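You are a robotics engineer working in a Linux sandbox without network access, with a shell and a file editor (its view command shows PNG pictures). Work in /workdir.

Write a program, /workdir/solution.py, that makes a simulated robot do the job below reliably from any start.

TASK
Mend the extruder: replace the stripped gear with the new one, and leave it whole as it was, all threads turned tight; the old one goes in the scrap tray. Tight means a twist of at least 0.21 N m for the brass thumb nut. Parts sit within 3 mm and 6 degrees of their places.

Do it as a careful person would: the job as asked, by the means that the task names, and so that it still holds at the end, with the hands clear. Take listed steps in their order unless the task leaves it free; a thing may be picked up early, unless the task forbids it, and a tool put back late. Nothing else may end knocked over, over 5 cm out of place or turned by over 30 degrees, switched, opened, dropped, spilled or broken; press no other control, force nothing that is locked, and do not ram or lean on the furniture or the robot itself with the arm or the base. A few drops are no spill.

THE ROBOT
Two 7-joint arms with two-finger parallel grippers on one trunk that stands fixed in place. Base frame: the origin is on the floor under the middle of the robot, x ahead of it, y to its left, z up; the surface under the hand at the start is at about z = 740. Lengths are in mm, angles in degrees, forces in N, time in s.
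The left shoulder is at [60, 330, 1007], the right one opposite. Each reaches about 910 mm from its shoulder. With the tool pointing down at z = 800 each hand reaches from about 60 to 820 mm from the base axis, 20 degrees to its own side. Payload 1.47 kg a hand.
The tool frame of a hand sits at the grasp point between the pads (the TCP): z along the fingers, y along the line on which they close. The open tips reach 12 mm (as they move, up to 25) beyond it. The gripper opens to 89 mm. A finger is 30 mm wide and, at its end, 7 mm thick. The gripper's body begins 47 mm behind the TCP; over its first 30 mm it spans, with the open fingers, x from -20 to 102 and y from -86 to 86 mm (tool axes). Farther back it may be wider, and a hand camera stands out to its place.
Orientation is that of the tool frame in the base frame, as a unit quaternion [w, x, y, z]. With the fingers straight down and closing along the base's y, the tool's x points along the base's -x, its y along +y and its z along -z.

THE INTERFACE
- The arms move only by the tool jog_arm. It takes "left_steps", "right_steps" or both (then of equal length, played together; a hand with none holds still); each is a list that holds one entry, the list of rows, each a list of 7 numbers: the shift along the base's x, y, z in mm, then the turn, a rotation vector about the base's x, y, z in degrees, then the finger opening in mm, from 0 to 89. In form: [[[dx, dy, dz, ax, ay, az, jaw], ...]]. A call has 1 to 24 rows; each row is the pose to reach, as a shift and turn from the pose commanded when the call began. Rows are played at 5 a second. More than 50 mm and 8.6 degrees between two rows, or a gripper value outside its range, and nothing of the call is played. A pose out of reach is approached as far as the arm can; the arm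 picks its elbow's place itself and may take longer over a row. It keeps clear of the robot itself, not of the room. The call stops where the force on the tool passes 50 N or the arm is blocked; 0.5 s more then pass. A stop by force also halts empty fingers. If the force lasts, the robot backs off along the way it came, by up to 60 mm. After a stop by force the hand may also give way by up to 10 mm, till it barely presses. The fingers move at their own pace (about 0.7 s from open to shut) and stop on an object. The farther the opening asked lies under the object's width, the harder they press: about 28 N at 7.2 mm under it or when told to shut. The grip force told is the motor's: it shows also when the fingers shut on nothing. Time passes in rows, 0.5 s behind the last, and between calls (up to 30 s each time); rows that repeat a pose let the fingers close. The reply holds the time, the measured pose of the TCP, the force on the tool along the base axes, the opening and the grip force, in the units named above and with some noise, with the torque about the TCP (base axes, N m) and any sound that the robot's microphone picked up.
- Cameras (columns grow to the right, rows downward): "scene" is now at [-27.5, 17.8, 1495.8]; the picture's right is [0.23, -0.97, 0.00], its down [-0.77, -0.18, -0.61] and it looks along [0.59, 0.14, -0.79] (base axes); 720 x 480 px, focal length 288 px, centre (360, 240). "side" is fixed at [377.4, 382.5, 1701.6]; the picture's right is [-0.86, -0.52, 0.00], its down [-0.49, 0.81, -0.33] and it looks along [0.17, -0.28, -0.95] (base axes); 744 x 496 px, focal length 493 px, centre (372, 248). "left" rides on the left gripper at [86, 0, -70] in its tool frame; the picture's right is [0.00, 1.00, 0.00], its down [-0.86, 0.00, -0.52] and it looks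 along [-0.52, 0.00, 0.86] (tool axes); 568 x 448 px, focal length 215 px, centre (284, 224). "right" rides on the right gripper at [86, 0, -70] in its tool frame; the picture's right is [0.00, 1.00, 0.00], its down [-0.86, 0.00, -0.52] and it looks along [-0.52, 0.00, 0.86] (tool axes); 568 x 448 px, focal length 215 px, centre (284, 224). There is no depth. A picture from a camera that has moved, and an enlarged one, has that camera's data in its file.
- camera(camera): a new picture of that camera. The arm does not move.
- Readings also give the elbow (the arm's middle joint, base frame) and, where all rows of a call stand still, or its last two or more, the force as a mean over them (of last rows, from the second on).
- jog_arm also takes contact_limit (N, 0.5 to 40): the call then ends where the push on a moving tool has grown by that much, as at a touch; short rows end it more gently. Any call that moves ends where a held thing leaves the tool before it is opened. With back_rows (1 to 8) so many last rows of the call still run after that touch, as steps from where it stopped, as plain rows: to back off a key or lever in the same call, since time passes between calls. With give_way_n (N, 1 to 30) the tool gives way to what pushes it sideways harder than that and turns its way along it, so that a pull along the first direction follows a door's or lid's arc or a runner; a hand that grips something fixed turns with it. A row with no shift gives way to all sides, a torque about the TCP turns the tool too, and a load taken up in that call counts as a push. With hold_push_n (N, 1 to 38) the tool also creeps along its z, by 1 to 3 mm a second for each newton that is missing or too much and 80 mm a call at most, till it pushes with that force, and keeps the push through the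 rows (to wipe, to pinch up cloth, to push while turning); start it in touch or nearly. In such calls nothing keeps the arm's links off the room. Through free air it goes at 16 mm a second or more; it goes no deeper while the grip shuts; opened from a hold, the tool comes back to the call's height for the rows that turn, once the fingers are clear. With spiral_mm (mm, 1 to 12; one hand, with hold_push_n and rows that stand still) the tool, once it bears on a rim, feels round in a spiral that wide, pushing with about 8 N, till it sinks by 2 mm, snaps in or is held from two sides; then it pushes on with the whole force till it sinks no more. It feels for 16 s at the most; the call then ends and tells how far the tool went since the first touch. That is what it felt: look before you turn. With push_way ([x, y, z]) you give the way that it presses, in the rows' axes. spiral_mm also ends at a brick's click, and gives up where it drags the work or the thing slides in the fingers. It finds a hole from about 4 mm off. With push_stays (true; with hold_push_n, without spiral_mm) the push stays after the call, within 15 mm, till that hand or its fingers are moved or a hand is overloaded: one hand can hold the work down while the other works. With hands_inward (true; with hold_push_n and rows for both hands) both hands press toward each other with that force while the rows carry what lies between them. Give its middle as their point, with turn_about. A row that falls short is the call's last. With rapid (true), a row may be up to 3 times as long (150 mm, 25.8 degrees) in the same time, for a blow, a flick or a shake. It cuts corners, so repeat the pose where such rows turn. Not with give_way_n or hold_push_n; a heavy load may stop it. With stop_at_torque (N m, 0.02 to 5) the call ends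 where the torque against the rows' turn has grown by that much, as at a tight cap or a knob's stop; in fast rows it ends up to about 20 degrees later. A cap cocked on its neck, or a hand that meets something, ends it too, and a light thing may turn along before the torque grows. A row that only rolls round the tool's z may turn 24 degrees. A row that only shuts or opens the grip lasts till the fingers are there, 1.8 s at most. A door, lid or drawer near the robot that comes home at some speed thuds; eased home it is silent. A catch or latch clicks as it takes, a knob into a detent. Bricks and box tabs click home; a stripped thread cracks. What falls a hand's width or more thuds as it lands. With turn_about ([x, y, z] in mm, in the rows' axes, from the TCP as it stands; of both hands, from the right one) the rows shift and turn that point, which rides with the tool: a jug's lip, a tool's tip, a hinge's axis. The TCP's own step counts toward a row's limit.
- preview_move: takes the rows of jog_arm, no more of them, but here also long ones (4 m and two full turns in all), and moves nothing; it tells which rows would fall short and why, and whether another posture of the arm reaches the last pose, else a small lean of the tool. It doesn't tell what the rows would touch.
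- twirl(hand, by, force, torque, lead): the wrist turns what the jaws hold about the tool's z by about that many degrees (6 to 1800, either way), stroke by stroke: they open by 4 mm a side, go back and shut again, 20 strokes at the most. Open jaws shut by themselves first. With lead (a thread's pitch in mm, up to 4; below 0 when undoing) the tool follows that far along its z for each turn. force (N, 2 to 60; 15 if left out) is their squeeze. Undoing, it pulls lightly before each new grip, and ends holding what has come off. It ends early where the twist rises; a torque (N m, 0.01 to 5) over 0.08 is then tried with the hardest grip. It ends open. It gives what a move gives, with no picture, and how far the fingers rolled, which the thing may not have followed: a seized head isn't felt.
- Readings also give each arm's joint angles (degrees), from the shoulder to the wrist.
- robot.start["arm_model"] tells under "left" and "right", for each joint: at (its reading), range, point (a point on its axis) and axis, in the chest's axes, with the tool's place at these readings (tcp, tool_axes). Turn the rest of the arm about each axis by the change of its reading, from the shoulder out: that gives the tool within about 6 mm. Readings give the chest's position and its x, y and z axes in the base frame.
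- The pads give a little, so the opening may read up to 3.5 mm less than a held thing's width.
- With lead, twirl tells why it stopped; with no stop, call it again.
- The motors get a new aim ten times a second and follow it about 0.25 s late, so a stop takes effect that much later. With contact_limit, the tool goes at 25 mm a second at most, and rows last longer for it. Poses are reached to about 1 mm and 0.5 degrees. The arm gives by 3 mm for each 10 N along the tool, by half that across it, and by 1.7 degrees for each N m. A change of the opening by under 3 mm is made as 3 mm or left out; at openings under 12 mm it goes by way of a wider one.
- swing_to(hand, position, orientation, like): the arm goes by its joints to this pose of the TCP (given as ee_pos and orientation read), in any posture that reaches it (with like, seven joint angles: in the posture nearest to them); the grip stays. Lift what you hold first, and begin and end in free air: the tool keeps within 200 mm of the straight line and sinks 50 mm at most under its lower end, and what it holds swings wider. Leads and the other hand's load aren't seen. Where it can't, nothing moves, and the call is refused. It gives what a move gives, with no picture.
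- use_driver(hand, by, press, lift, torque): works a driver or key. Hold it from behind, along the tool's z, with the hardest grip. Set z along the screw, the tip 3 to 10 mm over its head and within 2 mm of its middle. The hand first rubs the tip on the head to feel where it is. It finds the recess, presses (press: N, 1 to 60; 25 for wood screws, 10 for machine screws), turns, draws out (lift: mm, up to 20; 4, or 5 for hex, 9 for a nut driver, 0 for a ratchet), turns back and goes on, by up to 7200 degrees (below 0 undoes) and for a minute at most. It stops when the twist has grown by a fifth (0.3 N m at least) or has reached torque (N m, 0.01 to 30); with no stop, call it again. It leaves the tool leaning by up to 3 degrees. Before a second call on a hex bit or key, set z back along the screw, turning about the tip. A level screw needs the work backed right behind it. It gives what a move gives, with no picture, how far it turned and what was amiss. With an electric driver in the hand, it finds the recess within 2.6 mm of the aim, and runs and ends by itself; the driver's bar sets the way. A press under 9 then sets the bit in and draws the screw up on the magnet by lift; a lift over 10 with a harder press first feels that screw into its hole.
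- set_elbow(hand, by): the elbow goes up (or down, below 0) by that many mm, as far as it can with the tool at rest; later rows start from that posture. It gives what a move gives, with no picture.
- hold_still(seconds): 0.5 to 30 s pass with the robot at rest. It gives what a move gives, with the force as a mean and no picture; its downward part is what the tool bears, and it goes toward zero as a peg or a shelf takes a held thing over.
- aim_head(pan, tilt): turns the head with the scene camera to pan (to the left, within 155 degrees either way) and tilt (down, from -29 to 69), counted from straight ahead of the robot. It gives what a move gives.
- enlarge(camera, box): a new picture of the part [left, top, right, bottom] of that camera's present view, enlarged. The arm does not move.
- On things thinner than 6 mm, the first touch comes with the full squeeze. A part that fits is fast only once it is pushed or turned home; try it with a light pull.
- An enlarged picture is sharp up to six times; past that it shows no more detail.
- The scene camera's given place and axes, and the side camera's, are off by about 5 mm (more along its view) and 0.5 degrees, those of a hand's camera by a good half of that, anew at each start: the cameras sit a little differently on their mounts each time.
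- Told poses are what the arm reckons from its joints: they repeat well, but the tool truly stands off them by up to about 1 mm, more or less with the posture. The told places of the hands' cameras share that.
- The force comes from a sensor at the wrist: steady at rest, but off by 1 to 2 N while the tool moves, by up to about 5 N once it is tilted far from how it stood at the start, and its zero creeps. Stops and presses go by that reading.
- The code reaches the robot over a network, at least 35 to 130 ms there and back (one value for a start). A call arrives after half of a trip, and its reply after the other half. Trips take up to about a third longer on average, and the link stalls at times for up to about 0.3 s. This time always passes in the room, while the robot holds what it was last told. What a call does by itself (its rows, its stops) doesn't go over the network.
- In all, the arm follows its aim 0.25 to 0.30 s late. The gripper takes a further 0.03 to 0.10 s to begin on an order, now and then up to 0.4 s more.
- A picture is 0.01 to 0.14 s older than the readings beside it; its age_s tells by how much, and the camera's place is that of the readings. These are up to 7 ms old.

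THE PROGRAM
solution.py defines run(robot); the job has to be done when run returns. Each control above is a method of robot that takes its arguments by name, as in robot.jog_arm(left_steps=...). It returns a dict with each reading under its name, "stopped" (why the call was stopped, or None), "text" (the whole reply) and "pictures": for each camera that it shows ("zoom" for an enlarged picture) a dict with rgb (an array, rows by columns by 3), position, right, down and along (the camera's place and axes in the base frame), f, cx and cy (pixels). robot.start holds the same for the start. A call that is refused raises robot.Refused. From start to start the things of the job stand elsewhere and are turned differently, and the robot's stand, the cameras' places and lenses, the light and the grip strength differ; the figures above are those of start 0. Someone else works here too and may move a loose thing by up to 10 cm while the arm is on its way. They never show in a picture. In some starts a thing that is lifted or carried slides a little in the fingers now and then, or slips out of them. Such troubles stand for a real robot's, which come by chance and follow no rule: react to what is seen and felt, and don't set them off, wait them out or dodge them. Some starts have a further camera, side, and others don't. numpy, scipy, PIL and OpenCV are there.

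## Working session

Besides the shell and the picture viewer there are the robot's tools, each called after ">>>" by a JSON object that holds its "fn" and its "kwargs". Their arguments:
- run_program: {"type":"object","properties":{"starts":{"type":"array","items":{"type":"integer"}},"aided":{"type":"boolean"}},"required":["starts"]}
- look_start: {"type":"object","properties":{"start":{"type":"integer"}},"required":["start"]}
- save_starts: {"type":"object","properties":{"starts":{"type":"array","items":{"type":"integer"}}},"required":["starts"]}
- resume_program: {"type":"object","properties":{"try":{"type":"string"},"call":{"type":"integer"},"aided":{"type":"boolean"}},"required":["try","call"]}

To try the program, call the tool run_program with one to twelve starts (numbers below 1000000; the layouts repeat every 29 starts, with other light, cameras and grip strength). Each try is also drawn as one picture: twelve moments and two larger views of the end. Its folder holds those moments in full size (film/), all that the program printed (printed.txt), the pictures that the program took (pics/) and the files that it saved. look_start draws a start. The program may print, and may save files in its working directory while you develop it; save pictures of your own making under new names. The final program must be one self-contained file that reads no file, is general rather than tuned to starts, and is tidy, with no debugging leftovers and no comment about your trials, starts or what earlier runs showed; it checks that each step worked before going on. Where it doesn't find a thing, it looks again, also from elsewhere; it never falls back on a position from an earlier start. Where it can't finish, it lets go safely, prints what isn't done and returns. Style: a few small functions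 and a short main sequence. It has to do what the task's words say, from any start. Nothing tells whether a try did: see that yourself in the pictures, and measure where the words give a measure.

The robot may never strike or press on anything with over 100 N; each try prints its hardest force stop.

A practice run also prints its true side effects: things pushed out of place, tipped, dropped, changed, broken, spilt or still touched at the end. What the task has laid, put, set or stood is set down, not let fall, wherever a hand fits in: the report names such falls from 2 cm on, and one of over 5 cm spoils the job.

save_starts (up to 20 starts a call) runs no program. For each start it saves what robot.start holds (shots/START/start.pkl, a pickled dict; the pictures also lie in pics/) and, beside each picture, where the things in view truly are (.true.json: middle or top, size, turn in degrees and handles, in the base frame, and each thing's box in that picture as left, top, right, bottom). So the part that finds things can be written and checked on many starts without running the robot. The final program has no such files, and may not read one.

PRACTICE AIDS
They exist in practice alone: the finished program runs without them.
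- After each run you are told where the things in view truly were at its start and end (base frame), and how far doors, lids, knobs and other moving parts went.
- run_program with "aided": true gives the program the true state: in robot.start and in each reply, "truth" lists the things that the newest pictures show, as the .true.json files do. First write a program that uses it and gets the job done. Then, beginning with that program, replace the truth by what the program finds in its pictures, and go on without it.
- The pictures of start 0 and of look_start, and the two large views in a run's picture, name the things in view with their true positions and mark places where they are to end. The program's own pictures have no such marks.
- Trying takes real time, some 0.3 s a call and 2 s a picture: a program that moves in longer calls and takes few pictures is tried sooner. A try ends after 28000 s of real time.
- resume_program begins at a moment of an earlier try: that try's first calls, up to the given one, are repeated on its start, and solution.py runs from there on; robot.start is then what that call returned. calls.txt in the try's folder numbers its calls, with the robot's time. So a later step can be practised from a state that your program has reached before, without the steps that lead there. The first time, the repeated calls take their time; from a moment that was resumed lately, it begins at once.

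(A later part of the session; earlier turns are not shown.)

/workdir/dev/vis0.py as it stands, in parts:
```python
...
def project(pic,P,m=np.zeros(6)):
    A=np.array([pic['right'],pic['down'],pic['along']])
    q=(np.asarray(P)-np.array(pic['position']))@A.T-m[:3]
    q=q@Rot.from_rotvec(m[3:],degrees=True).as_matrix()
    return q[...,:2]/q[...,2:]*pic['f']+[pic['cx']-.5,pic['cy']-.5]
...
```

View /workdir/mine/z1.png

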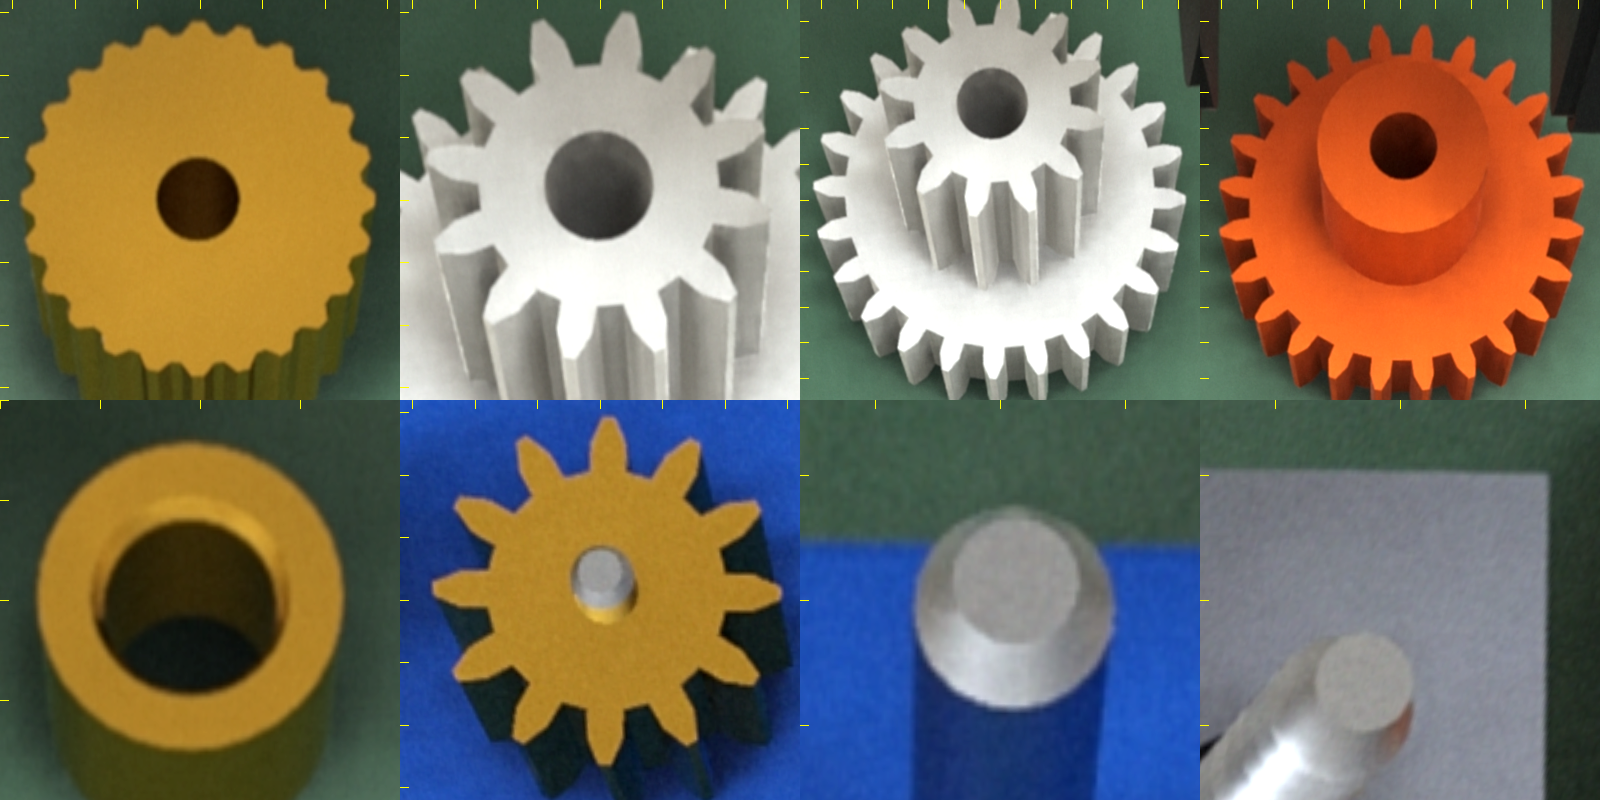

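```bash
cd /workdir; cat > dev/p1_vision.py <<'E'
"""Mend the extruder: take it apart, scrap the stripped gear, fit the new one and build it up again.

Lengths are in mm and angles in degrees. A pose is a 4 x 4 matrix in the base frame. A part's own frame
has its origin in the middle of its underside and z along its bore; the extruder's frame lies on the
table under the middle of the bridge, with y along the bridge towards the motor.
"""
from dataclasses import dataclass, field

import cv2
import numpy as np
from scipy.ndimage import distance_transform_edt
from scipy.optimize import least_squares
from scipy.spatial.transform import Rotation


class Trouble(Exception):
    """A step did not work out."""


# ---------------------------------------------------------------- poses

def frame(place=(0, 0, 0), yaw=0.0, lean=(0, 0, 0)):
    """The pose at a place, turned about z by yaw and then leaned by a rotation vector."""
    pose = np.eye(4)
    turn = Rotation.from_rotvec(lean, degrees=True) * Rotation.from_euler("z", yaw, degrees=True)
    pose[:3, :3], pose[:3, 3] = turn.as_matrix(), place
    return pose


def nudge(six):
    """The pose for a shift and a rotation vector."""
    return frame(six[:3], 0, six[3:])


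def raised(pose, by):
    return frame((0, 0, by)) @ pose


def apply(pose, points):
    return np.asarray(points, float) @ pose[:3, :3].T + pose[:3, 3]


def yaw_of(pose):
    return np.degrees(np.arctan2(pose[1, 0] - pose[0, 1], pose[0, 0] + pose[1, 1]))


def tilt_of(pose):
    return np.degrees(np.arccos(min(1.0, abs(pose[2, 2]))))


def turn_between(start, end):
    return Rotation.from_matrix(end[:3, :3] @ start[:3, :3].T).as_rotvec(degrees=True)


def wrap(angle, period=360.0):
    return (angle + period / 2) % period - period / 2


def apart(a, b):
    """The distance between two poses, seen from above."""
    return np.linalg.norm(a[:2, 3] - b[:2, 3])


# ---------------------------------------------------------------- outlines: rows of an edge point and its direction

def polygon(corners, z, step=3.0):
    rows = []
    for a, b in zip(corners, np.roll(corners, -1, axis=0)):
        length = np.linalg.norm(b - a)
        count = max(1, round(length / step))
        rows += [[*(a + (b - a) * (i + 0.5) / count), z, *((b - a) / length), 0] for i in range(count)]
    return np.array(rows)


def ring(radius, z, y=0.0, count=32):
    a = np.arange(count) * 2 * np.pi / count
    return np.c_[radius * np.cos(a), y + radius * np.sin(a), 0 * a + z, -np.sin(a), np.cos(a), 0 * a]


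def box(half_x, half_y, z):
    return polygon(np.array([[1, 1], [-1, 1], [-1, -1], [1, -1]]) * [half_x, half_y], z)


def teeth(count, flank, z):
    """A toothed rim; flank lists distance from the axis and half width, from a tooth's root to its tip."""
    tooth = np.array([complex(r, -w) for r, w in flank] + [complex(r, w) for r, w in flank[::-1]])
    corners = np.outer(np.exp(2j * np.pi * np.arange(count) / count), tooth).ravel()
    return polygon(np.c_[corners.real, corners.imag], z)


# ---------------------------------------------------------------- pictures

class View:
    """A picture, its camera's told pose and the error of the camera's mount."""

    def __init__(self, picture, mount=np.eye(4)):
        self.rgb = cv2.GaussianBlur(np.asarray(picture["rgb"], np.float32), (0, 0), 0.8)
        self.f, self.centre = picture["f"], np.array([picture["cx"], picture["cy"]]) - 0.5
        self.told, self.mount = np.eye(4), mount
        self.told[:3] = np.array([picture[key] for key in ("right", "down", "along", "position")]).T

    def project(self, points):
        seen = apply(np.linalg.inv(self.told @ self.mount), points)
        return seen[..., :2] / np.maximum(seen[..., 2:], 1.0) * self.f + self.centre

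    def sample(self, pixels, border=cv2.BORDER_REPLICATE):
        return cv2.remap(self.rgb, pixels.astype(np.float32), None, cv2.INTER_LINEAR, borderMode=border)

    def flat(self, plane, half, cell, border=cv2.BORDER_REPLICATE):
        """The picture as it lies on a plane; rows run along the plane's x and columns along its y."""
        steps = np.arange(-half, half + 1) * cell
        x, y = np.meshgrid(steps, steps, indexing="ij")
        return self.sample(self.project(apply(plane, np.dstack([x, y, 0 * x]))), border)


def edge_field(image, cell):
    """Edge directions as complex numbers of twice the angle, near 1 in size on any clear edge."""
    image = cv2.GaussianBlur(np.log(image + 12), (0, 0), 1.0)
    slope = (cv2.Sobel(image, -1, 0, 1) + 1j * cv2.Sobel(image, -1, 1, 0)) / 8
    doubled = (slope ** 2).sum(axis=2)
    return (doubled / (np.abs(doubled) + 0.03 ** 2)).astype(np.complex64)


def match(view, outline, guess, reach, yaws=(0,), cell=0.35):
    """Slide and turn the outline's first level in its plane; give the best score (0 to 1) and pose."""
    z = outline[0, 2]
    outline = outline[outline[:, 2] == z]
    span = int(reach / cell)
    half = span + int(np.hypot(outline[:, 0], outline[:, 1]).max() / cell) + 2
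    edges = edge_field(view.flat(guess @ frame((0, 0, z)), half, cell), cell)
    found = []
    for yaw in yaws:
        turn = np.exp(1j * np.radians(yaw))
        spots = (outline[:, 0] + 1j * outline[:, 1]) * turn / cell + (half - span) * (1 + 1j)
        normals = -np.conj((outline[:, 3] + 1j * outline[:, 4]) * turn) ** 2
        size, total = 2 * span + 1, 0
        for i, j, normal in zip(np.rint(spots.real).astype(int), np.rint(spots.imag).astype(int), normals):
            total = total + (edges[i:i + size, j:j + size] * np.complex64(normal)).real
        i, j = np.unravel_index(total.argmax(), total.shape)
        found.append((total[i, j] / len(outline), guess @ frame(((i - span) * cell, (j - span) * cell, 0), yaw)))
    return max(found, key=lambda item: item[0])


def nearest_edges(view, outline, pose, reach):
    """For each outline point: the picture's edge nearest to it, and its normal in mm per pixel (0: none)."""
    points = apply(pose, outline[:, :3])
    pixels = view.project(points)
    along = view.project(apply(pose, outline[:, :3] + 0.1 * outline[:, 3:])) - pixels
    along /= np.linalg.norm(along, axis=1, keepdims=True)
    across = along[:, ::-1] * [1, -1]
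    scale = view.f / np.linalg.norm(points - view.told[:3, 3], axis=1, keepdims=True)
    width = max(1.5, reach * np.median(scale))
    steps = np.arange(-np.ceil(width) - 1, np.ceil(width) + 1.1, 0.5)
    lines = pixels[:, None] + steps[:, None] * across[:, None]
    colours = sum(view.sample(lines + k * along[:, None]) for k in (-1, 0, 1)) / 3
    slope, steps = np.linalg.norm(colours[:, 2:] - colours[:, :-2], axis=2), steps[2:-2]
    before, here, after = slope[:, :-2], slope[:, 1:-1], slope[:, 2:]
    peaks = here * (here >= before) * (here >= after) / (np.linalg.norm(colours[:, 2:-2], axis=2) + 20)
    best = np.arange(len(pixels)), np.argmax(peaks * np.exp(-(steps / width) ** 2), axis=1)
    offset = steps[best[1]] + 0.25 * (before - after)[best] / np.minimum((before - 2 * here + after)[best], -1e-6)
    inside = np.all((pixels > width) & (pixels < np.array(view.rgb.shape[1::-1]) - width), axis=1)
    return pixels + offset[:, None] * across, across / scale * (inside & (peaks[best] > 0.015))[:, None]


def refine(view, outline, pose, slack):
    """Fit the outline to the picture's edges; slack is how far each of the pose's six numbers may be off."""
    six = np.zeros(6)
    for reach in (1.2, 0.7, 0.4, 0.4):
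        edges, normals = nearest_edges(view, outline, pose @ nudge(six), reach)

        def misfit(x):
            gaps = ((view.project(apply(pose @ nudge(x), outline[:, :3])) - edges) * normals).sum(axis=1)
            return np.r_[gaps / np.sqrt(1 + np.abs(gaps) / (0.15 * reach)), 0.1 * x / slack]

        six = least_squares(misfit, six, method="lm", x_scale=1.0).x
    return pose @ nudge(six)
E
cat > /tmp/t4.py <<'E'
import sys,json,pickle,time; sys.path.insert(0,'dev')
from p1_vision import *
np.set_printoptions(precision=2,suppress=True,linewidth=200)
def loadpic(f):
    d=json.load(open(f[:-4]+'.json')); d['rgb']=cv2.imread(f)[:,:,::-1].copy(); return d
mr=nudge(np.array([4.07,-1.27,-3.66,-0.18,-0.09,0.7])); ml=nudge(np.array([0.19,0.77,2.19,0.09,-0.26,-0.19]))
def fitdims(name,fn,g0,items,period):
    g0=np.array(g0,float)
    for f,m,c in items:
        v=View(loadpic(f'runs/{f}_zoom.png'),m); g=g0.copy()
        t=time.time(); s,pose=match(v,fn(g),frame(c),6,np.arange(0,period,period/10)); t1=time.time()-t
        for k in range(4):
            pose=refine(v,fn(g),pose,np.array([9,9,.01,.01,.01,9]))
            e,n=nearest_edges(v,fn(g),pose,.5)
            g=least_squares(lambda y:np.r_[((v.project(apply(pose,fn(y)[:,:3]))-e)*n).sum(1),(y-g0)*.15],g,loss='cauchy',f_scale=.08).x
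        r=np.abs(((v.project(apply(pose,fn(g)[:,:3]))-e)*n).sum(1))
        print(name,f,round(s,2),round(match(v,fn(g),pose,0)[0],2),pose[:3,3],round(yaw_of(pose),1),g,np.median(r).round(3),round(t1,2))
nut=lambda g:np.vstack([teeth(24,[(g[0],g[1]),(g[2],g[3])],15),ring(g[4],15)])
fitdims('nut',nut,[13.1,.9,14,.3,3.3],[('012_start0/pics/249',ml,(420.5,40,740)),('009_start0/pics/057',mr,(420.5,-19,740)),('006_start0/pics/030',mr,(533,17,848)),('006_start0/pics/033',mr,(533,17,848))],15)
g12=lambda g:np.vstack([teeth(12,[(g[0],g[1]),(11.3,g[2]),(12.4,g[3]),(g[4],g[5])],26),ring(g[6],26)])
fitdims('g12',g12,[9.4,1.15,1.4,1.1,13.72,.4,4.3],[('011_start0/pics/157',ml,(526,336,740)),('009_start0/pics/148',mr,(589,-134,744)),('009_start0/pics/135',mr,(533,96,805)),('011_start0/pics/182',ml,(533,96,805))],30)
g24=lambda g:teeth(24,[(g[0],g[1]),(23.2,g[2]),(24.4,g[3]),(g[4],g[5])],10)
fitdims('g24',g24,[21.4,1.4,1.4,1.1,25.7,.5],[('011_start0/pics/157',ml,(526,336,740)),('011_start0/pics/182',ml,(533,96,805))],15)
dr=lambda g:np.vstack([teeth(24,[(g[0],g[1]),(23.2,g[2]),(24.4,g[3]),(g[4],g[5])],g[8]),ring(g[6],22),ring(g[7],22)])
fitdims('drive',dr,[21.4,1.4,1.4,1.1,25.7,.5,11,4.3,12],[('011_start0/pics/185',ml,(420,170,740)),('009_start0/pics/132',mr,(420,170,740)),('009_start0/pics/118',mr,(533,59.5,817)),('011_start0/pics/206',ml,(533,59.5,817))],15)
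bu=lambda g:np.vstack([ring(g[0],8),ring(g[1],8)])
fitdims('bush',bu,[7.5,5],[('012_start0/pics/209',ml,(420.5,100.5,740)),('009_start0/pics/115',mr,(420.5,100.5,740)),('012_start0/pics/225',ml,(533,96,831))],1)
E
python3 /tmp/t4.py
```

```text
Traceback (most recent call last):
  File "/tmp/t4.py", line 19, in <module>
    fitdims('nut',nut,[13.1,.9,14,.3,3.3],[('012_start0/pics/249',ml,(420.5,40,740)),('009_start0/pics/057',mr,(420.5,-19,740)),('006_start0/pics/030',mr,(533,17,848)),('006_start0/pics/033',mr,(533,17,848))],15)
    ~~~~~~~^^^^^^^^^^^^^^^^^^^^^^^^^^^^^^^^^^^^^^^^^^^^^^^^^^^^^^^^^^^^^^^^^^^^^^^^^^^^^^^^^^^^^^^^^^^^^^^^^^^^^^^^^^^^^^^^^^^^^^^^^^^^^^^^^^^^^^^^^^^^^^^^^^^^^^^^^^^^^^^^^^^^^^^^^^^^^^^^^^^^^^^^^^^^^^^^^^^^^^^^^
  File "/tmp/t4.py", line 15, in fitdims
    g=least_squares(lambda y:np.r_[((v.project(apply(pose,fn(y)[:,:3]))-e)*n).sum(1),(y-g0)*.15],g,loss='cauchy',f_scale=.08).x
      ~~~~~~~~~~~~~^^^^^^^^^^^^^^^^^^^^^^^^^^^^^^^^^^^^^^^^^^^^^^^^^^^^^^^^^^^^^^^^^^^^^^^^^^^^^^^^^^^^^^^^^^^^^^^^^^^^^^^^^^
  File "/tmp/t4.py", line 15, in <lambda>
    g=least_squares(lambda y:np.r_[((v.project(apply(pose,fn(y)[:,:3]))-e)*n).sum(1),(y-g0)*.15],g,loss='cauchy',f_scale=.08).x
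                                     ~~~~~~~~~~~~~~~~~~~~~~~~~~~~~~~~~~^~
ValueError: operands could not be broadcast together with shapes (536,2) (128,2) 
```

```bash
cd /workdir && ls -la . dev mine runs && cat dev/p1_vision.py
```

```text
.:
total 40
drwxr-xr-x  8 agent agent 4096 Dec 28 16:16 .
drwxr-xr-x 22 root  root  4096 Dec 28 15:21 ..
drwxr-xr-x  2 agent agent 4096 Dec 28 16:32 dev
drwxr-xr-x  2 agent agent 4096 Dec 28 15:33 mine
drwxr-xr-x  2 agent agent 4096 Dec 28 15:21 pics
drwxr-xr-x 16 agent agent 4096 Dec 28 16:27 runs
drwxr-xr-x 31 agent agent 4096 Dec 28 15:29 shots
-rw-r--r--  1 agent agent 5866 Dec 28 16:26 solution.py
drwxr-xr-x  3 agent agent 4096 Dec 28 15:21 start0

dev:
total 64
drwxr-xr-x 2 agent agent 4096 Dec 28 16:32 .
drwxr-xr-x 8 agent agent 4096 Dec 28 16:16 ..
-rw-r--r-- 1 agent agent  550 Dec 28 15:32 e1.py
-rw-r--r-- 1 agent agent  652 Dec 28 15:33 e2.py
-rw-r--r-- 1 agent agent  400 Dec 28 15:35 e3.py
-rw-r--r-- 1 agent agent  965 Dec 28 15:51 e4.py
-rw-r--r-- 1 agent agent 1808 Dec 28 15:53 e5.py
-rw-r--r-- 1 agent agent 1296 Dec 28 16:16 e6.py
-rw-r--r-- 1 agent agent 1360 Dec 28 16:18 e7.py
-rw-r--r-- 1 agent agent 1545 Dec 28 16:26 e8.py
-rw-r--r-- 1 agent agent 4321 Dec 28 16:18 lib.py
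-rw-r--r-- 1 agent agent  561 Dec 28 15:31 m.py
-rw-r--r-- 1 agent agent 7816 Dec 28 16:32 p1_vision.py
-rw-r--r-- 1 agent agent 3265 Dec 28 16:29 vis0.py

mine:
total 11864
drwxr-xr-x 2 agent agent    4096 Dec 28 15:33 .
drwxr-xr-x 8 agent agent    4096 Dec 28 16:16 ..
-rw-r--r-- 1 agent agent 3212148 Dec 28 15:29 m_right.png
-rw-r--r-- 1 agent agent 4584083 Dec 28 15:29 m_scene.png
-rw-r--r-- 1 agent agent 2880447 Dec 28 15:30 z.png
-rw-r--r-- 1 agent agent 1450622 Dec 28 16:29 z1.png

runs:
total 64
drwxr-xr-x 16 agent agent 4096 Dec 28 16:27 .
drwxr-xr-x  8 agent agent 4096 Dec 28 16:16 ..
drwxr-xr-x  4 agent agent 4096 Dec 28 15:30 003_start0
drwxr-xr-x  4 agent agent 4096 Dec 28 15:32 004_start0
drwxr-xr-x  4 agent agent 4096 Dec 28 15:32 005_start0
drwxr-xr-x  4 agent agent 4096 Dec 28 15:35 006_start0
drwxr-xr-x  4 agent agent 4096 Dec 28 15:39 007_start0
drwxr-xr-x  4 agent agent 4096 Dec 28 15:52 008_start0
drwxr-xr-x  4 agent agent 4096 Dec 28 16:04 009_start0
drwxr-xr-x  4 agent agent 4096 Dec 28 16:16 010_start0
drwxr-xr-x  4 agent agent 4096 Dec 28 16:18 011_start0
drwxr-xr-x  4 agent agent 4096 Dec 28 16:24 012_start0
drwxr-xr-x  4 agent agent 4096 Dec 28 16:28 013_start0
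drwxr-xr-x  4 agent agent 4096 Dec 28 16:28 013_start11
drwxr-xr-x  4 agent agent 4096 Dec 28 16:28 013_start5
drwxr-xr-x  4 agent agent 4096 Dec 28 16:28 013_start6
"""Mend the extruder: take it apart, scrap the stripped gear, fit the new one and build it up again.

Lengths are in mm and angles in degrees. A pose is a 4 x 4 matrix in the base frame. A part's own frame
has its origin in the middle of its underside and z along its bore; the extruder's frame lies on the
table under the middle of the bridge, with y along the bridge towards the motor.
"""
from dataclasses import dataclass, field

import cv2
import numpy as np
from scipy.ndimage import distance_transform_edt
from scipy.optimize import least_squares
from scipy.spatial.transform import Rotation


class Trouble(Exception):
    """A step did not work out."""


# ---------------------------------------------------------------- poses

def frame(place=(0, 0, 0), yaw=0.0, lean=(0, 0, 0)):
    """The pose at a place, turned about z by yaw and then leaned by a rotation vector."""
    pose = np.eye(4)
    turn = Rotation.from_rotvec(lean, degrees=True) * Rotation.from_euler("z", yaw, degrees=True)
    pose[:3, :3], pose[:3, 3] = turn.as_matrix(), place
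    return pose


def nudge(six):
    """The pose for a shift and a rotation vector."""
    return frame(six[:3], 0, six[3:])


def raised(pose, by):
    return frame((0, 0, by)) @ pose


def apply(pose, points):
    return np.asarray(points, float) @ pose[:3, :3].T + pose[:3, 3]


def yaw_of(pose):
    return np.degrees(np.arctan2(pose[1, 0] - pose[0, 1], pose[0, 0] + pose[1, 1]))


def tilt_of(pose):
    return np.degrees(np.arccos(min(1.0, abs(pose[2, 2]))))


def turn_between(start, end):
    return Rotation.from_matrix(end[:3, :3] @ start[:3, :3].T).as_rotvec(degrees=True)


def wrap(angle, period=360.0):
    return (angle + period / 2) % period - period / 2


def apart(a, b):
    """The distance between two poses, seen from above."""
    return np.linalg.norm(a[:2, 3] - b[:2, 3])


# ---------------------------------------------------------------- outlines: rows of an edge point and its direction

def polygon(corners, z, step=3.0):
    rows = []
    for a, b in zip(corners, np.roll(corners, -1, axis=0)):
        length = np.linalg.norm(b - a)
        count = max(1, round(length / step))
        rows += [[*(a + (b - a) * (i + 0.5) / count), z, *((b - a) / length), 0] for i in range(count)]
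    return np.array(rows)


def ring(radius, z, y=0.0, count=32):
    a = np.arange(count) * 2 * np.pi / count
    return np.c_[radius * np.cos(a), y + radius * np.sin(a), 0 * a + z, -np.sin(a), np.cos(a), 0 * a]


def box(half_x, half_y, z):
    return polygon(np.array([[1, 1], [-1, 1], [-1, -1], [1, -1]]) * [half_x, half_y], z)


def teeth(count, flank, z):
    """A toothed rim; flank lists distance from the axis and half width, from a tooth's root to its tip."""
    tooth = np.array([complex(r, -w) for r, w in flank] + [complex(r, w) for r, w in flank[::-1]])
    corners = np.outer(np.exp(2j * np.pi * np.arange(count) / count), tooth).ravel()
    return polygon(np.c_[corners.real, corners.imag], z)


# ---------------------------------------------------------------- pictures

class View:
    """A picture, its camera's told pose and the error of the camera's mount."""

    def __init__(self, picture, mount=np.eye(4)):
        self.rgb = cv2.GaussianBlur(np.asarray(picture["rgb"], np.float32), (0, 0), 0.8)
        self.f, self.centre = picture["f"], np.array([picture["cx"], picture["cy"]]) - 0.5
        self.told, self.mount = np.eye(4), mount
        self.told[:3] = np.array([picture[key] for key in ("right", "down", "along", "position")]).T

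    def project(self, points):
        seen = apply(np.linalg.inv(self.told @ self.mount), points)
        return seen[..., :2] / np.maximum(seen[..., 2:], 1.0) * self.f + self.centre

    def sample(self, pixels, border=cv2.BORDER_REPLICATE):
        return cv2.remap(self.rgb, pixels.astype(np.float32), None, cv2.INTER_LINEAR, borderMode=border)

    def flat(self, plane, half, cell, border=cv2.BORDER_REPLICATE):
        """The picture as it lies on a plane; rows run along the plane's x and columns along its y."""
        steps = np.arange(-half, half + 1) * cell
        x, y = np.meshgrid(steps, steps, indexing="ij")
        return self.sample(self.project(apply(plane, np.dstack([x, y, 0 * x]))), border)


def edge_field(image, cell):
    """Edge directions as complex numbers of twice the angle, near 1 in size on any clear edge."""
    image = cv2.GaussianBlur(np.log(image + 12), (0, 0), 1.0)
    slope = (cv2.Sobel(image, -1, 0, 1) + 1j * cv2.Sobel(image, -1, 1, 0)) / 8
    doubled = (slope ** 2).sum(axis=2)
    return (doubled / (np.abs(doubled) + 0.03 ** 2)).astype(np.complex64)


def match(view, outline, guess, reach, yaws=(0,), cell=0.35):
    """Slide and turn the outline's first level in its plane; give the best score (0 to 1) and pose."""
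    z = outline[0, 2]
    outline = outline[outline[:, 2] == z]
    span = int(reach / cell)
    half = span + int(np.hypot(outline[:, 0], outline[:, 1]).max() / cell) + 2
    edges = edge_field(view.flat(guess @ frame((0, 0, z)), half, cell), cell)
    found = []
    for yaw in yaws:
        turn = np.exp(1j * np.radians(yaw))
        spots = (outline[:, 0] + 1j * outline[:, 1]) * turn / cell + (half - span) * (1 + 1j)
        normals = -np.conj((outline[:, 3] + 1j * outline[:, 4]) * turn) ** 2
        size, total = 2 * span + 1, 0
        for i, j, normal in zip(np.rint(spots.real).astype(int), np.rint(spots.imag).astype(int), normals):
            total = total + (edges[i:i + size, j:j + size] * np.complex64(normal)).real
        i, j = np.unravel_index(total.argmax(), total.shape)
        found.append((total[i, j] / len(outline), guess @ frame(((i - span) * cell, (j - span) * cell, 0), yaw)))
    return max(found, key=lambda item: item[0])


def nearest_edges(view, outline, pose, reach):
    """For each outline point: the picture's edge nearest to it, and its normal in mm per pixel (0: none)."""
    points = apply(pose, outline[:, :3])
    pixels = view.project(points)
    along = view.project(apply(pose, outline[:, :3] + 0.1 * outline[:, 3:])) - pixels
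    along /= np.linalg.norm(along, axis=1, keepdims=True)
    across = along[:, ::-1] * [1, -1]
    scale = view.f / np.linalg.norm(points - view.told[:3, 3], axis=1, keepdims=True)
    width = max(1.5, reach * np.median(scale))
    steps = np.arange(-np.ceil(width) - 1, np.ceil(width) + 1.1, 0.5)
    lines = pixels[:, None] + steps[:, None] * across[:, None]
    colours = sum(view.sample(lines + k * along[:, None]) for k in (-1, 0, 1)) / 3
    slope, steps = np.linalg.norm(colours[:, 2:] - colours[:, :-2], axis=2), steps[2:-2]
    before, here, after = slope[:, :-2], slope[:, 1:-1], slope[:, 2:]
    peaks = here * (here >= before) * (here >= after) / (np.linalg.norm(colours[:, 2:-2], axis=2) + 20)
    best = np.arange(len(pixels)), np.argmax(peaks * np.exp(-(steps / width) ** 2), axis=1)
    offset = steps[best[1]] + 0.25 * (before - after)[best] / np.minimum((before - 2 * here + after)[best], -1e-6)
    inside = np.all((pixels > width) & (pixels < np.array(view.rgb.shape[1::-1]) - width), axis=1)
    return pixels + offset[:, None] * across, across / scale * (inside & (peaks[best] > 0.015))[:, None]


def refine(view, outline, pose, slack):
    """Fit the outline to the picture's edges; slack is how far each of the pose's six numbers may be off."""
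    six = np.zeros(6)
    for reach in (1.2, 0.7, 0.4, 0.4):
        edges, normals = nearest_edges(view, outline, pose @ nudge(six), reach)

        def misfit(x):
            gaps = ((view.project(apply(pose @ nudge(x), outline[:, :3])) - edges) * normals).sum(axis=1)
            return np.r_[gaps / np.sqrt(1 + np.abs(gaps) / (0.15 * reach)), 0.1 * x / slack]

        six = least_squares(misfit, six, method="lm", x_scale=1.0).x
    return pose @ nudge(six)
```

```bash
cd /workdir && cat /tmp/t4.py; cat dev/lib.py; cat dev/vis0.py; cat dev/e8.py
```

```text
import sys,json,pickle,time; sys.path.insert(0,'dev')
from p1_vision import *
np.set_printoptions(precision=2,suppress=True,linewidth=200)
def loadpic(f):
    d=json.load(open(f[:-4]+'.json')); d['rgb']=cv2.imread(f)[:,:,::-1].copy(); return d
mr=nudge(np.array([4.07,-1.27,-3.66,-0.18,-0.09,0.7])); ml=nudge(np.array([0.19,0.77,2.19,0.09,-0.26,-0.19]))
def fitdims(name,fn,g0,items,period):
    g0=np.array(g0,float)
    for f,m,c in items:
        v=View(loadpic(f'runs/{f}_zoom.png'),m); g=g0.copy()
        t=time.time(); s,pose=match(v,fn(g),frame(c),6,np.arange(0,period,period/10)); t1=time.time()-t
        for k in range(4):
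            pose=refine(v,fn(g),pose,np.array([9,9,.01,.01,.01,9]))
            e,n=nearest_edges(v,fn(g),pose,.5)
            g=least_squares(lambda y:np.r_[((v.project(apply(pose,fn(y)[:,:3]))-e)*n).sum(1),(y-g0)*.15],g,loss='cauchy',f_scale=.08).x
        r=np.abs(((v.project(apply(pose,fn(g)[:,:3]))-e)*n).sum(1))
        print(name,f,round(s,2),round(match(v,fn(g),pose,0)[0],2),pose[:3,3],round(yaw_of(pose),1),g,np.median(r).round(3),round(t1,2))
nut=lambda g:np.vstack([teeth(24,[(g[0],g[1]),(g[2],g[3])],15),ring(g[4],15)])
fitdims('nut',nut,[13.1,.9,14,.3,3.3],[('012_start0/pics/249',ml,(420.5,40,740)),('009_start0/pics/057',mr,(420.5,-19,740)),('006_start0/pics/030',mr,(533,17,848)),('006_start0/pics/033',mr,(533,17,848))],15)
g12=lambda g:np.vstack([teeth(12,[(g[0],g[1]),(11.3,g[2]),(12.4,g[3]),(g[4],g[5])],26),ring(g[6],26)])
fitdims('g12',g12,[9.4,1.15,1.4,1.1,13.72,.4,4.3],[('011_start0/pics/157',ml,(526,336,740)),('009_start0/pics/148',mr,(589,-134,744)),('009_start0/pics/135',mr,(533,96,805)),('011_start0/pics/182',ml,(533,96,805))],30)
g24=lambda g:teeth(24,[(g[0],g[1]),(23.2,g[2]),(24.4,g[3]),(g[4],g[5])],10)
fitdims('g24',g24,[21.4,1.4,1.4,1.1,25.7,.5],[('011_start0/pics/157',ml,(526,336,740)),('011_start0/pics/182',ml,(533,96,805))],15)
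dr=lambda g:np.vstack([teeth(24,[(g[0],g[1]),(23.2,g[2]),(24.4,g[3]),(g[4],g[5])],g[8]),ring(g[6],22),ring(g[7],22)])
fitdims('drive',dr,[21.4,1.4,1.4,1.1,25.7,.5,11,4.3,12],[('011_start0/pics/185',ml,(420,170,740)),('009_start0/pics/132',mr,(420,170,740)),('009_start0/pics/118',mr,(533,59.5,817)),('011_start0/pics/206',ml,(533,59.5,817))],15)
bu=lambda g:np.vstack([ring(g[0],8),ring(g[1],8)])
fitdims('bush',bu,[7.5,5],[('012_start0/pics/209',ml,(420.5,100.5,740)),('009_start0/pics/115',mr,(420.5,100.5,740)),('012_start0/pics/225',ml,(533,96,831))],1)
import numpy as np, cv2, time
from scipy.spatial.transform import Rotation as Rot
np.set_printoptions(precision=2,suppress=True,linewidth=200)
DOWN=Rot.from_matrix(np.diag([-1.,1,-1]))
def ori(yaw=0,pitch=0):
    return Rot.from_euler('z',yaw,degrees=True)*Rot.from_euler('y',-pitch,degrees=True)*DOWN
class Arm:
    def __init__(s,robot,hand):
        s.r=robot;s.h=hand;s.last=robot.start;s.jaw=min(89,robot.start[hand+'_finger_gap']+.2) if robot.start[hand+'_finger_force']<5 else 0; s.sync()
    def sync(s): s.cp=s.p; s.cR=s.R
    @property
    def p(s): return np.array(s.last[s.h+'_ee_pos'])
    @property
    def R(s):
        w,x,y,z=s.last[s.h+'_orientation']; return Rot.from_quat([x,y,z,w])
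    @property
    def F(s): return np.array(s.last[s.h+'_ft_force'])
    def show(s,tag=''):
        l=s.last;h=s.h
        e=(s.R*DOWN.inv()).as_euler('zyx',degrees=True)
        extra=[t for t in l['text'].split('\n') if not t.startswith(('left_','right_','chest','head','clock','left joints','right joints'))]
        print(f"{tag:14s} t={l['clock']:.1f} p={s.p} e={e} F={s.F} T={np.array(l[h+'_torque'])} gap={l[h+'_finger_gap']} gf={l[h+'_finger_force']} q7={l[h+'_joint angles'][6]} stop={(l['stopped'] or '')[:22]} {[e[:200] for e in extra if not e.startswith('stopped in')]}")
    def jog(s,rows,**k):
        s.last=s.r.jog_arm(**{s.h+'_steps':[[[float(v) for v in r] for r in rows]]},**k); s.jaw=rows[-1][6]
        if s.last['stopped'] or 'hold_push_n' in k or 'give_way_n' in k: s.sync()
        else: s.cp=s.cp+np.array(rows[-1][:3],float); s.cR=Rot.from_rotvec(np.array(rows[-1][3:6],float),degrees=True)*s.cR
        return s.last
    def go(s,p=None,R=None,jaw=None,step=40,ang=8,**k):
        jaw=s.jaw if jaw is None else jaw
        while True:
            d=np.zeros(3) if p is None else np.array(p,float)-s.cp
            w=np.zeros(3) if R is None else np.degrees((R*s.cR.inv()).as_rotvec())
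            n=max(1,int(np.ceil(max(np.linalg.norm(d)/step,np.linalg.norm(w)/ang))))
            s.jog([[*(d*i/n),*(w*i/n),jaw] for i in range(1,min(n,24)+1)],**k)
            if n<=24 or s.last['stopped']: return s.last
    def rel(s,d=(0,0,0),w=(0,0,0),jaw=None,n=None,**k):
        jaw=s.jaw if jaw is None else jaw
        d=np.array(d,float);w=np.array(w,float)
        n=n or max(1,int(np.ceil(max(np.linalg.norm(d)/30,np.linalg.norm(w)/8))))
        return s.jog([[*(d*i/n),*(w*i/n),jaw] for i in range(1,n+1)],**k)
    def grip(s,jaw): return s.jog([[0,0,0,0,0,0,jaw]]*2)
    def cam(s):
        r=s.r.camera(camera=s.h); s.truth=r.get('truth'); return r['pictures'][s.h]
    def zoom(s,P,half):
        """enlarged picture round world point P, half-width in mm"""
        R=s.R.as_matrix(); c=s.p+R@np.array([86.2,0,-70.9])
        al=R@np.array([-.517,0,.856]);dn=R@np.array([-.856,0,-.517]);rt=R[:,1]
        d=np.array(P)-c;z=d@al;u=284+214.9*(d@rt)/z;v=224+214.9*(d@dn)/z
        w=max(47,214.9*half/z);h=w*448/568
        u=np.clip(u,w,568-w);v=np.clip(v,h,448-h)
        r=s.r.enlarge(camera=s.h,box=[int(u-w),int(v-h),int(u+w),int(v+h)])
        s.truth=r.get('truth')
        return r['pictures']['zoom']
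    def call(s,name,**k):
        s.last=getattr(s.r,name)(hand=s.h,**k); s.sync(); return s.last
def truth(r):
    for t in r.get('truth') or []:
        if 'centre' in t: print('     T',t['name'],t['centre'],t['size'],t['yaw'],t['tilt'],t['foot_top_z'])

def tr(a,*names): truth({'truth':[t for t in a.truth if any(n in t['name'] for n in names)]})
def find(a,name,near):
    L=[t for t in a.truth if name in t['name'] and 'centre' in t]
    return min(L,key=lambda t:np.linalg.norm(np.array(t['centre'][:2])-near[:2]))
def setdown(a,xy,z,open_,yaw=0,top=905):
    a.go([*a.cp[:2],top]); a.go([*xy,top],ori(yaw)); a.go([*xy,z+8]); a.rel([0,0,-14],n=14,contact_limit=3); a.show('down')
    a.grip(open_); a.rel([0,0,25]); a.zoom([*xy,750],45); a.go([*xy,top])
def fine(a,p,R=None):
    p=np.array(p,float)
    for k,dz in enumerate((6,4,2,0)):
        a.go(p+[0,0,dz],R); g=1/(k+1)
        a.cp=a.cp+g*(a.p-a.cp); a.cR=Rot.from_rotvec(g*(a.R*a.cR.inv()).as_rotvec())*a.cR
def pick(a,xy,z,open_,shut,yaw=0,top=905):
    a.go([*xy,top],ori(yaw),jaw=open_); a.go([*xy,z+30]); a.zoom([*xy,755],40); a.go([*xy,z]); a.grip(shut); a.show('grip'); a.go([*xy,top]); a.zoom(a.p-[0,0,20],30)
import numpy as np, cv2, json, pickle
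from scipy.spatial.transform import Rotation as Rot
from scipy.optimize import least_squares
from scipy.ndimage import map_coordinates
np.set_printoptions(precision=2,suppress=True,linewidth=200)
def loadpic(f):
    d=json.load(open(f[:-4]+'.json')); d['rgb']=cv2.imread(f)[:,:,::-1].copy(); return d
def project(pic,P,m=np.zeros(6)):
    A=np.array([pic['right'],pic['down'],pic['along']])
    q=(np.asarray(P)-np.array(pic['position']))@A.T-m[:3]
    q=q@Rot.from_rotvec(m[3:],degrees=True).as_matrix()
    return q[...,:2]/q[...,2:]*pic['f']+[pic['cx']-.5,pic['cy']-.5]
def top(pic,c,half,res,m=np.zeros(6)):
    g=np.arange(-half,half+res/2,res); X,Y=np.meshgrid(g,g,indexing='ij')
    uv=project(pic,np.stack([c[0]-X,c[1]-Y,X*0+c[2]],-1),m).astype(np.float32)
    return cv2.remap(pic['rgb'],uv[...,0],uv[...,1],cv2.INTER_LINEAR)
def ring(r,z,c=(0,0),n=None):
    n=n or max(16,int(2*np.pi*r/0.7)); a=np.arange(n)*2*np.pi/n
    return np.c_[c[0]+r*np.cos(a),c[1]+r*np.sin(a),a*0+z,-np.sin(a),np.cos(a),a*0]
def line(a,b,z,step=1.5):
    a,b=np.array(a,float),np.array(b,float);L=np.linalg.norm(b-a);n=max(1,int(L/step));t=(np.arange(n)+.5)/n
    return np.c_[a+t[:,None]*(b-a),t*0+z,np.tile((b-a)/L,(n,1)),t*0]
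def place(M,pose):
    R=Rot.from_euler('xyz',pose[3:],degrees=True).as_matrix()
    return M[:,:3]@R.T+pose[:3],M[:,3:]@R.T
def edges(pic,P,T,m,reach):
    if 'log' not in pic: pic['log']=cv2.GaussianBlur(np.log(pic['rgb'].astype(np.float32)+12),(0,0),1.0)
    uv=project(pic,P,m); t=project(pic,P+T*.1,m)-uv; t/=np.linalg.norm(t,axis=1)[:,None]; n=np.c_[t[:,1],-t[:,0]]
    sc=pic['f']/np.linalg.norm(P-pic['position'],axis=1)
    L=max(2,reach*np.median(sc)); s=np.arange(-np.ceil(L)-1,np.ceil(L)+1.1,.5)
    q=(uv[:,None]+s[None,:,None]*n[:,None]).astype(np.float32)
    v=sum(cv2.remap(pic['log'],q[...,0]+k*t[:,:1].astype(np.float32),q[...,1]+k*t[:,1:].astype(np.float32),cv2.INTER_LINEAR,borderMode=cv2.BORDER_REPLICATE) for k in (-1,0,1))/3
    g=np.linalg.norm(v[:,2:]-v[:,:-2],axis=2); s=s[1:-1]
    pk=np.zeros_like(g); pk[:,1:-1]=g[:,1:-1]*((g[:,1:-1]>=g[:,:-2])&(g[:,1:-1]>=g[:,2:]))
    k=np.clip(np.argmax(pk*np.exp(-(s/L)**2),1),1,len(s)-2); i=np.arange(len(P))
    a,b,c=g[i,k-1],g[i,k],g[i,k+1]; off=s[k]+.25*(a-c)/np.minimum(a-2*b+c,-1e-6)
    h,w=pic['rgb'].shape[:2]
    ok=(pk[i,k]>.03)&(uv[:,0]>L)&(uv[:,0]<w-L)&(uv[:,1]>L)&(uv[:,1]<h-L)
    return uv+off[:,None]*n,n/sc[:,None]*ok[:,None],ok
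def slide(pic,P,T,m,reach):
    """best picture shift (px) of the model"""
    sc=np.median(pic['f']/np.linalg.norm(P-pic['position'],axis=1))
    L=cv2.GaussianBlur(np.log(pic['rgb'].astype(np.float32)+12),(0,0),max(1,.35*sc))
    gx,gy=cv2.Sobel(L,-1,1,0,scale=1/8),cv2.Sobel(L,-1,0,1,scale=1/8)
    a,b=(gx*gx-gy*gy).sum(2),(2*gx*gy).sum(2); e=np.hypot(a,b)+(0.08/sc)**2; a/=e;b/=e
    uv=project(pic,P,m); t=project(pic,P+T*.1,m)-uv; th=2*np.arctan2(-t[:,0],t[:,1])
    r=int(reach*sc); h,w=a.shape; a=np.pad(a,r);b=np.pad(b,r); S=np.zeros((2*r+1,2*r+1),np.float32)
    for (u,v),q in zip(np.round(uv).astype(int),th):
        if 0<=u<w and 0<=v<h: S+=np.cos(q)*a[v:v+2*r+1,u:u+2*r+1]+np.sin(q)*b[v:v+2*r+1,u:u+2*r+1]
    j,i=np.unravel_index(S.argmax(),S.shape); return np.array([i-r,j-r])
import pickle
def run(robot):
    T=[t for t in robot.start['truth'] if t['name']=='gear bridge'][0]; E=np.array(T['centre'])
    arms={h:Arm(robot,h) for h in ('left','right')}
    S={'left':1,'right':-1}; out=[]
    def home(h):
        a=arms[h]; a.go([250,S[h]*400,1080],ori(S[h]*45)); 
    for h in arms: home(h)
    r=robot.camera(camera='scene'); out.append(('scene',r['pictures']['scene'],None,r['truth']))
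    for h,a in arms.items():
        s=S[h]; sh=np.array([60,330*s]); c=E[:2]+[0,s*40]
        d=np.linalg.norm(c-sh); c=sh+(c-sh)*min(1,660/d)
        def shot(tag,P=None,half=100):
            a.show(h+' '+tag); out.append((h+' '+tag,a.zoom([*E[:2],850] if P is None else P,half),{k:v for k,v in a.last.items() if k.startswith(h)},a.truth))
        a.go([c[0]-60,c[1],1030],ori(s*20)); out.append((h+' high',a.cam(),None,a.truth))
        for yaw in (20,90,180):
            a.go([*c,910],ori(s*yaw)); shot('yaw%d'%yaw,[*c,850],80)
        a.go([*c,910],ori(s*90)); 
        for t in (25,-25):
            a.go([*c,910],ori(s*90,t)); shot('tilt%d'%t,[*c,850],80)
        for dy in (73,0,-73):
            p=E[:2]+[0,s*dy]
            if np.linalg.norm(p-sh)>703: continue
            a.go([*p,895],ori(s*90)); shot('at%d'%dy,[*p,855],45)
            if dy==73:
                for by in (-80,160,-80):
                    a.call('set_elbow',by=by); shot('elbow%d'%by,[*p,855],45); print(a.last[h+'_elbow'],a.last[h+'_joint angles'])
        a.go([*a.cp[:2]-[60,0],1000]); home(h)
    pickle.dump((E,out),open('calib.pkl','wb'))
```

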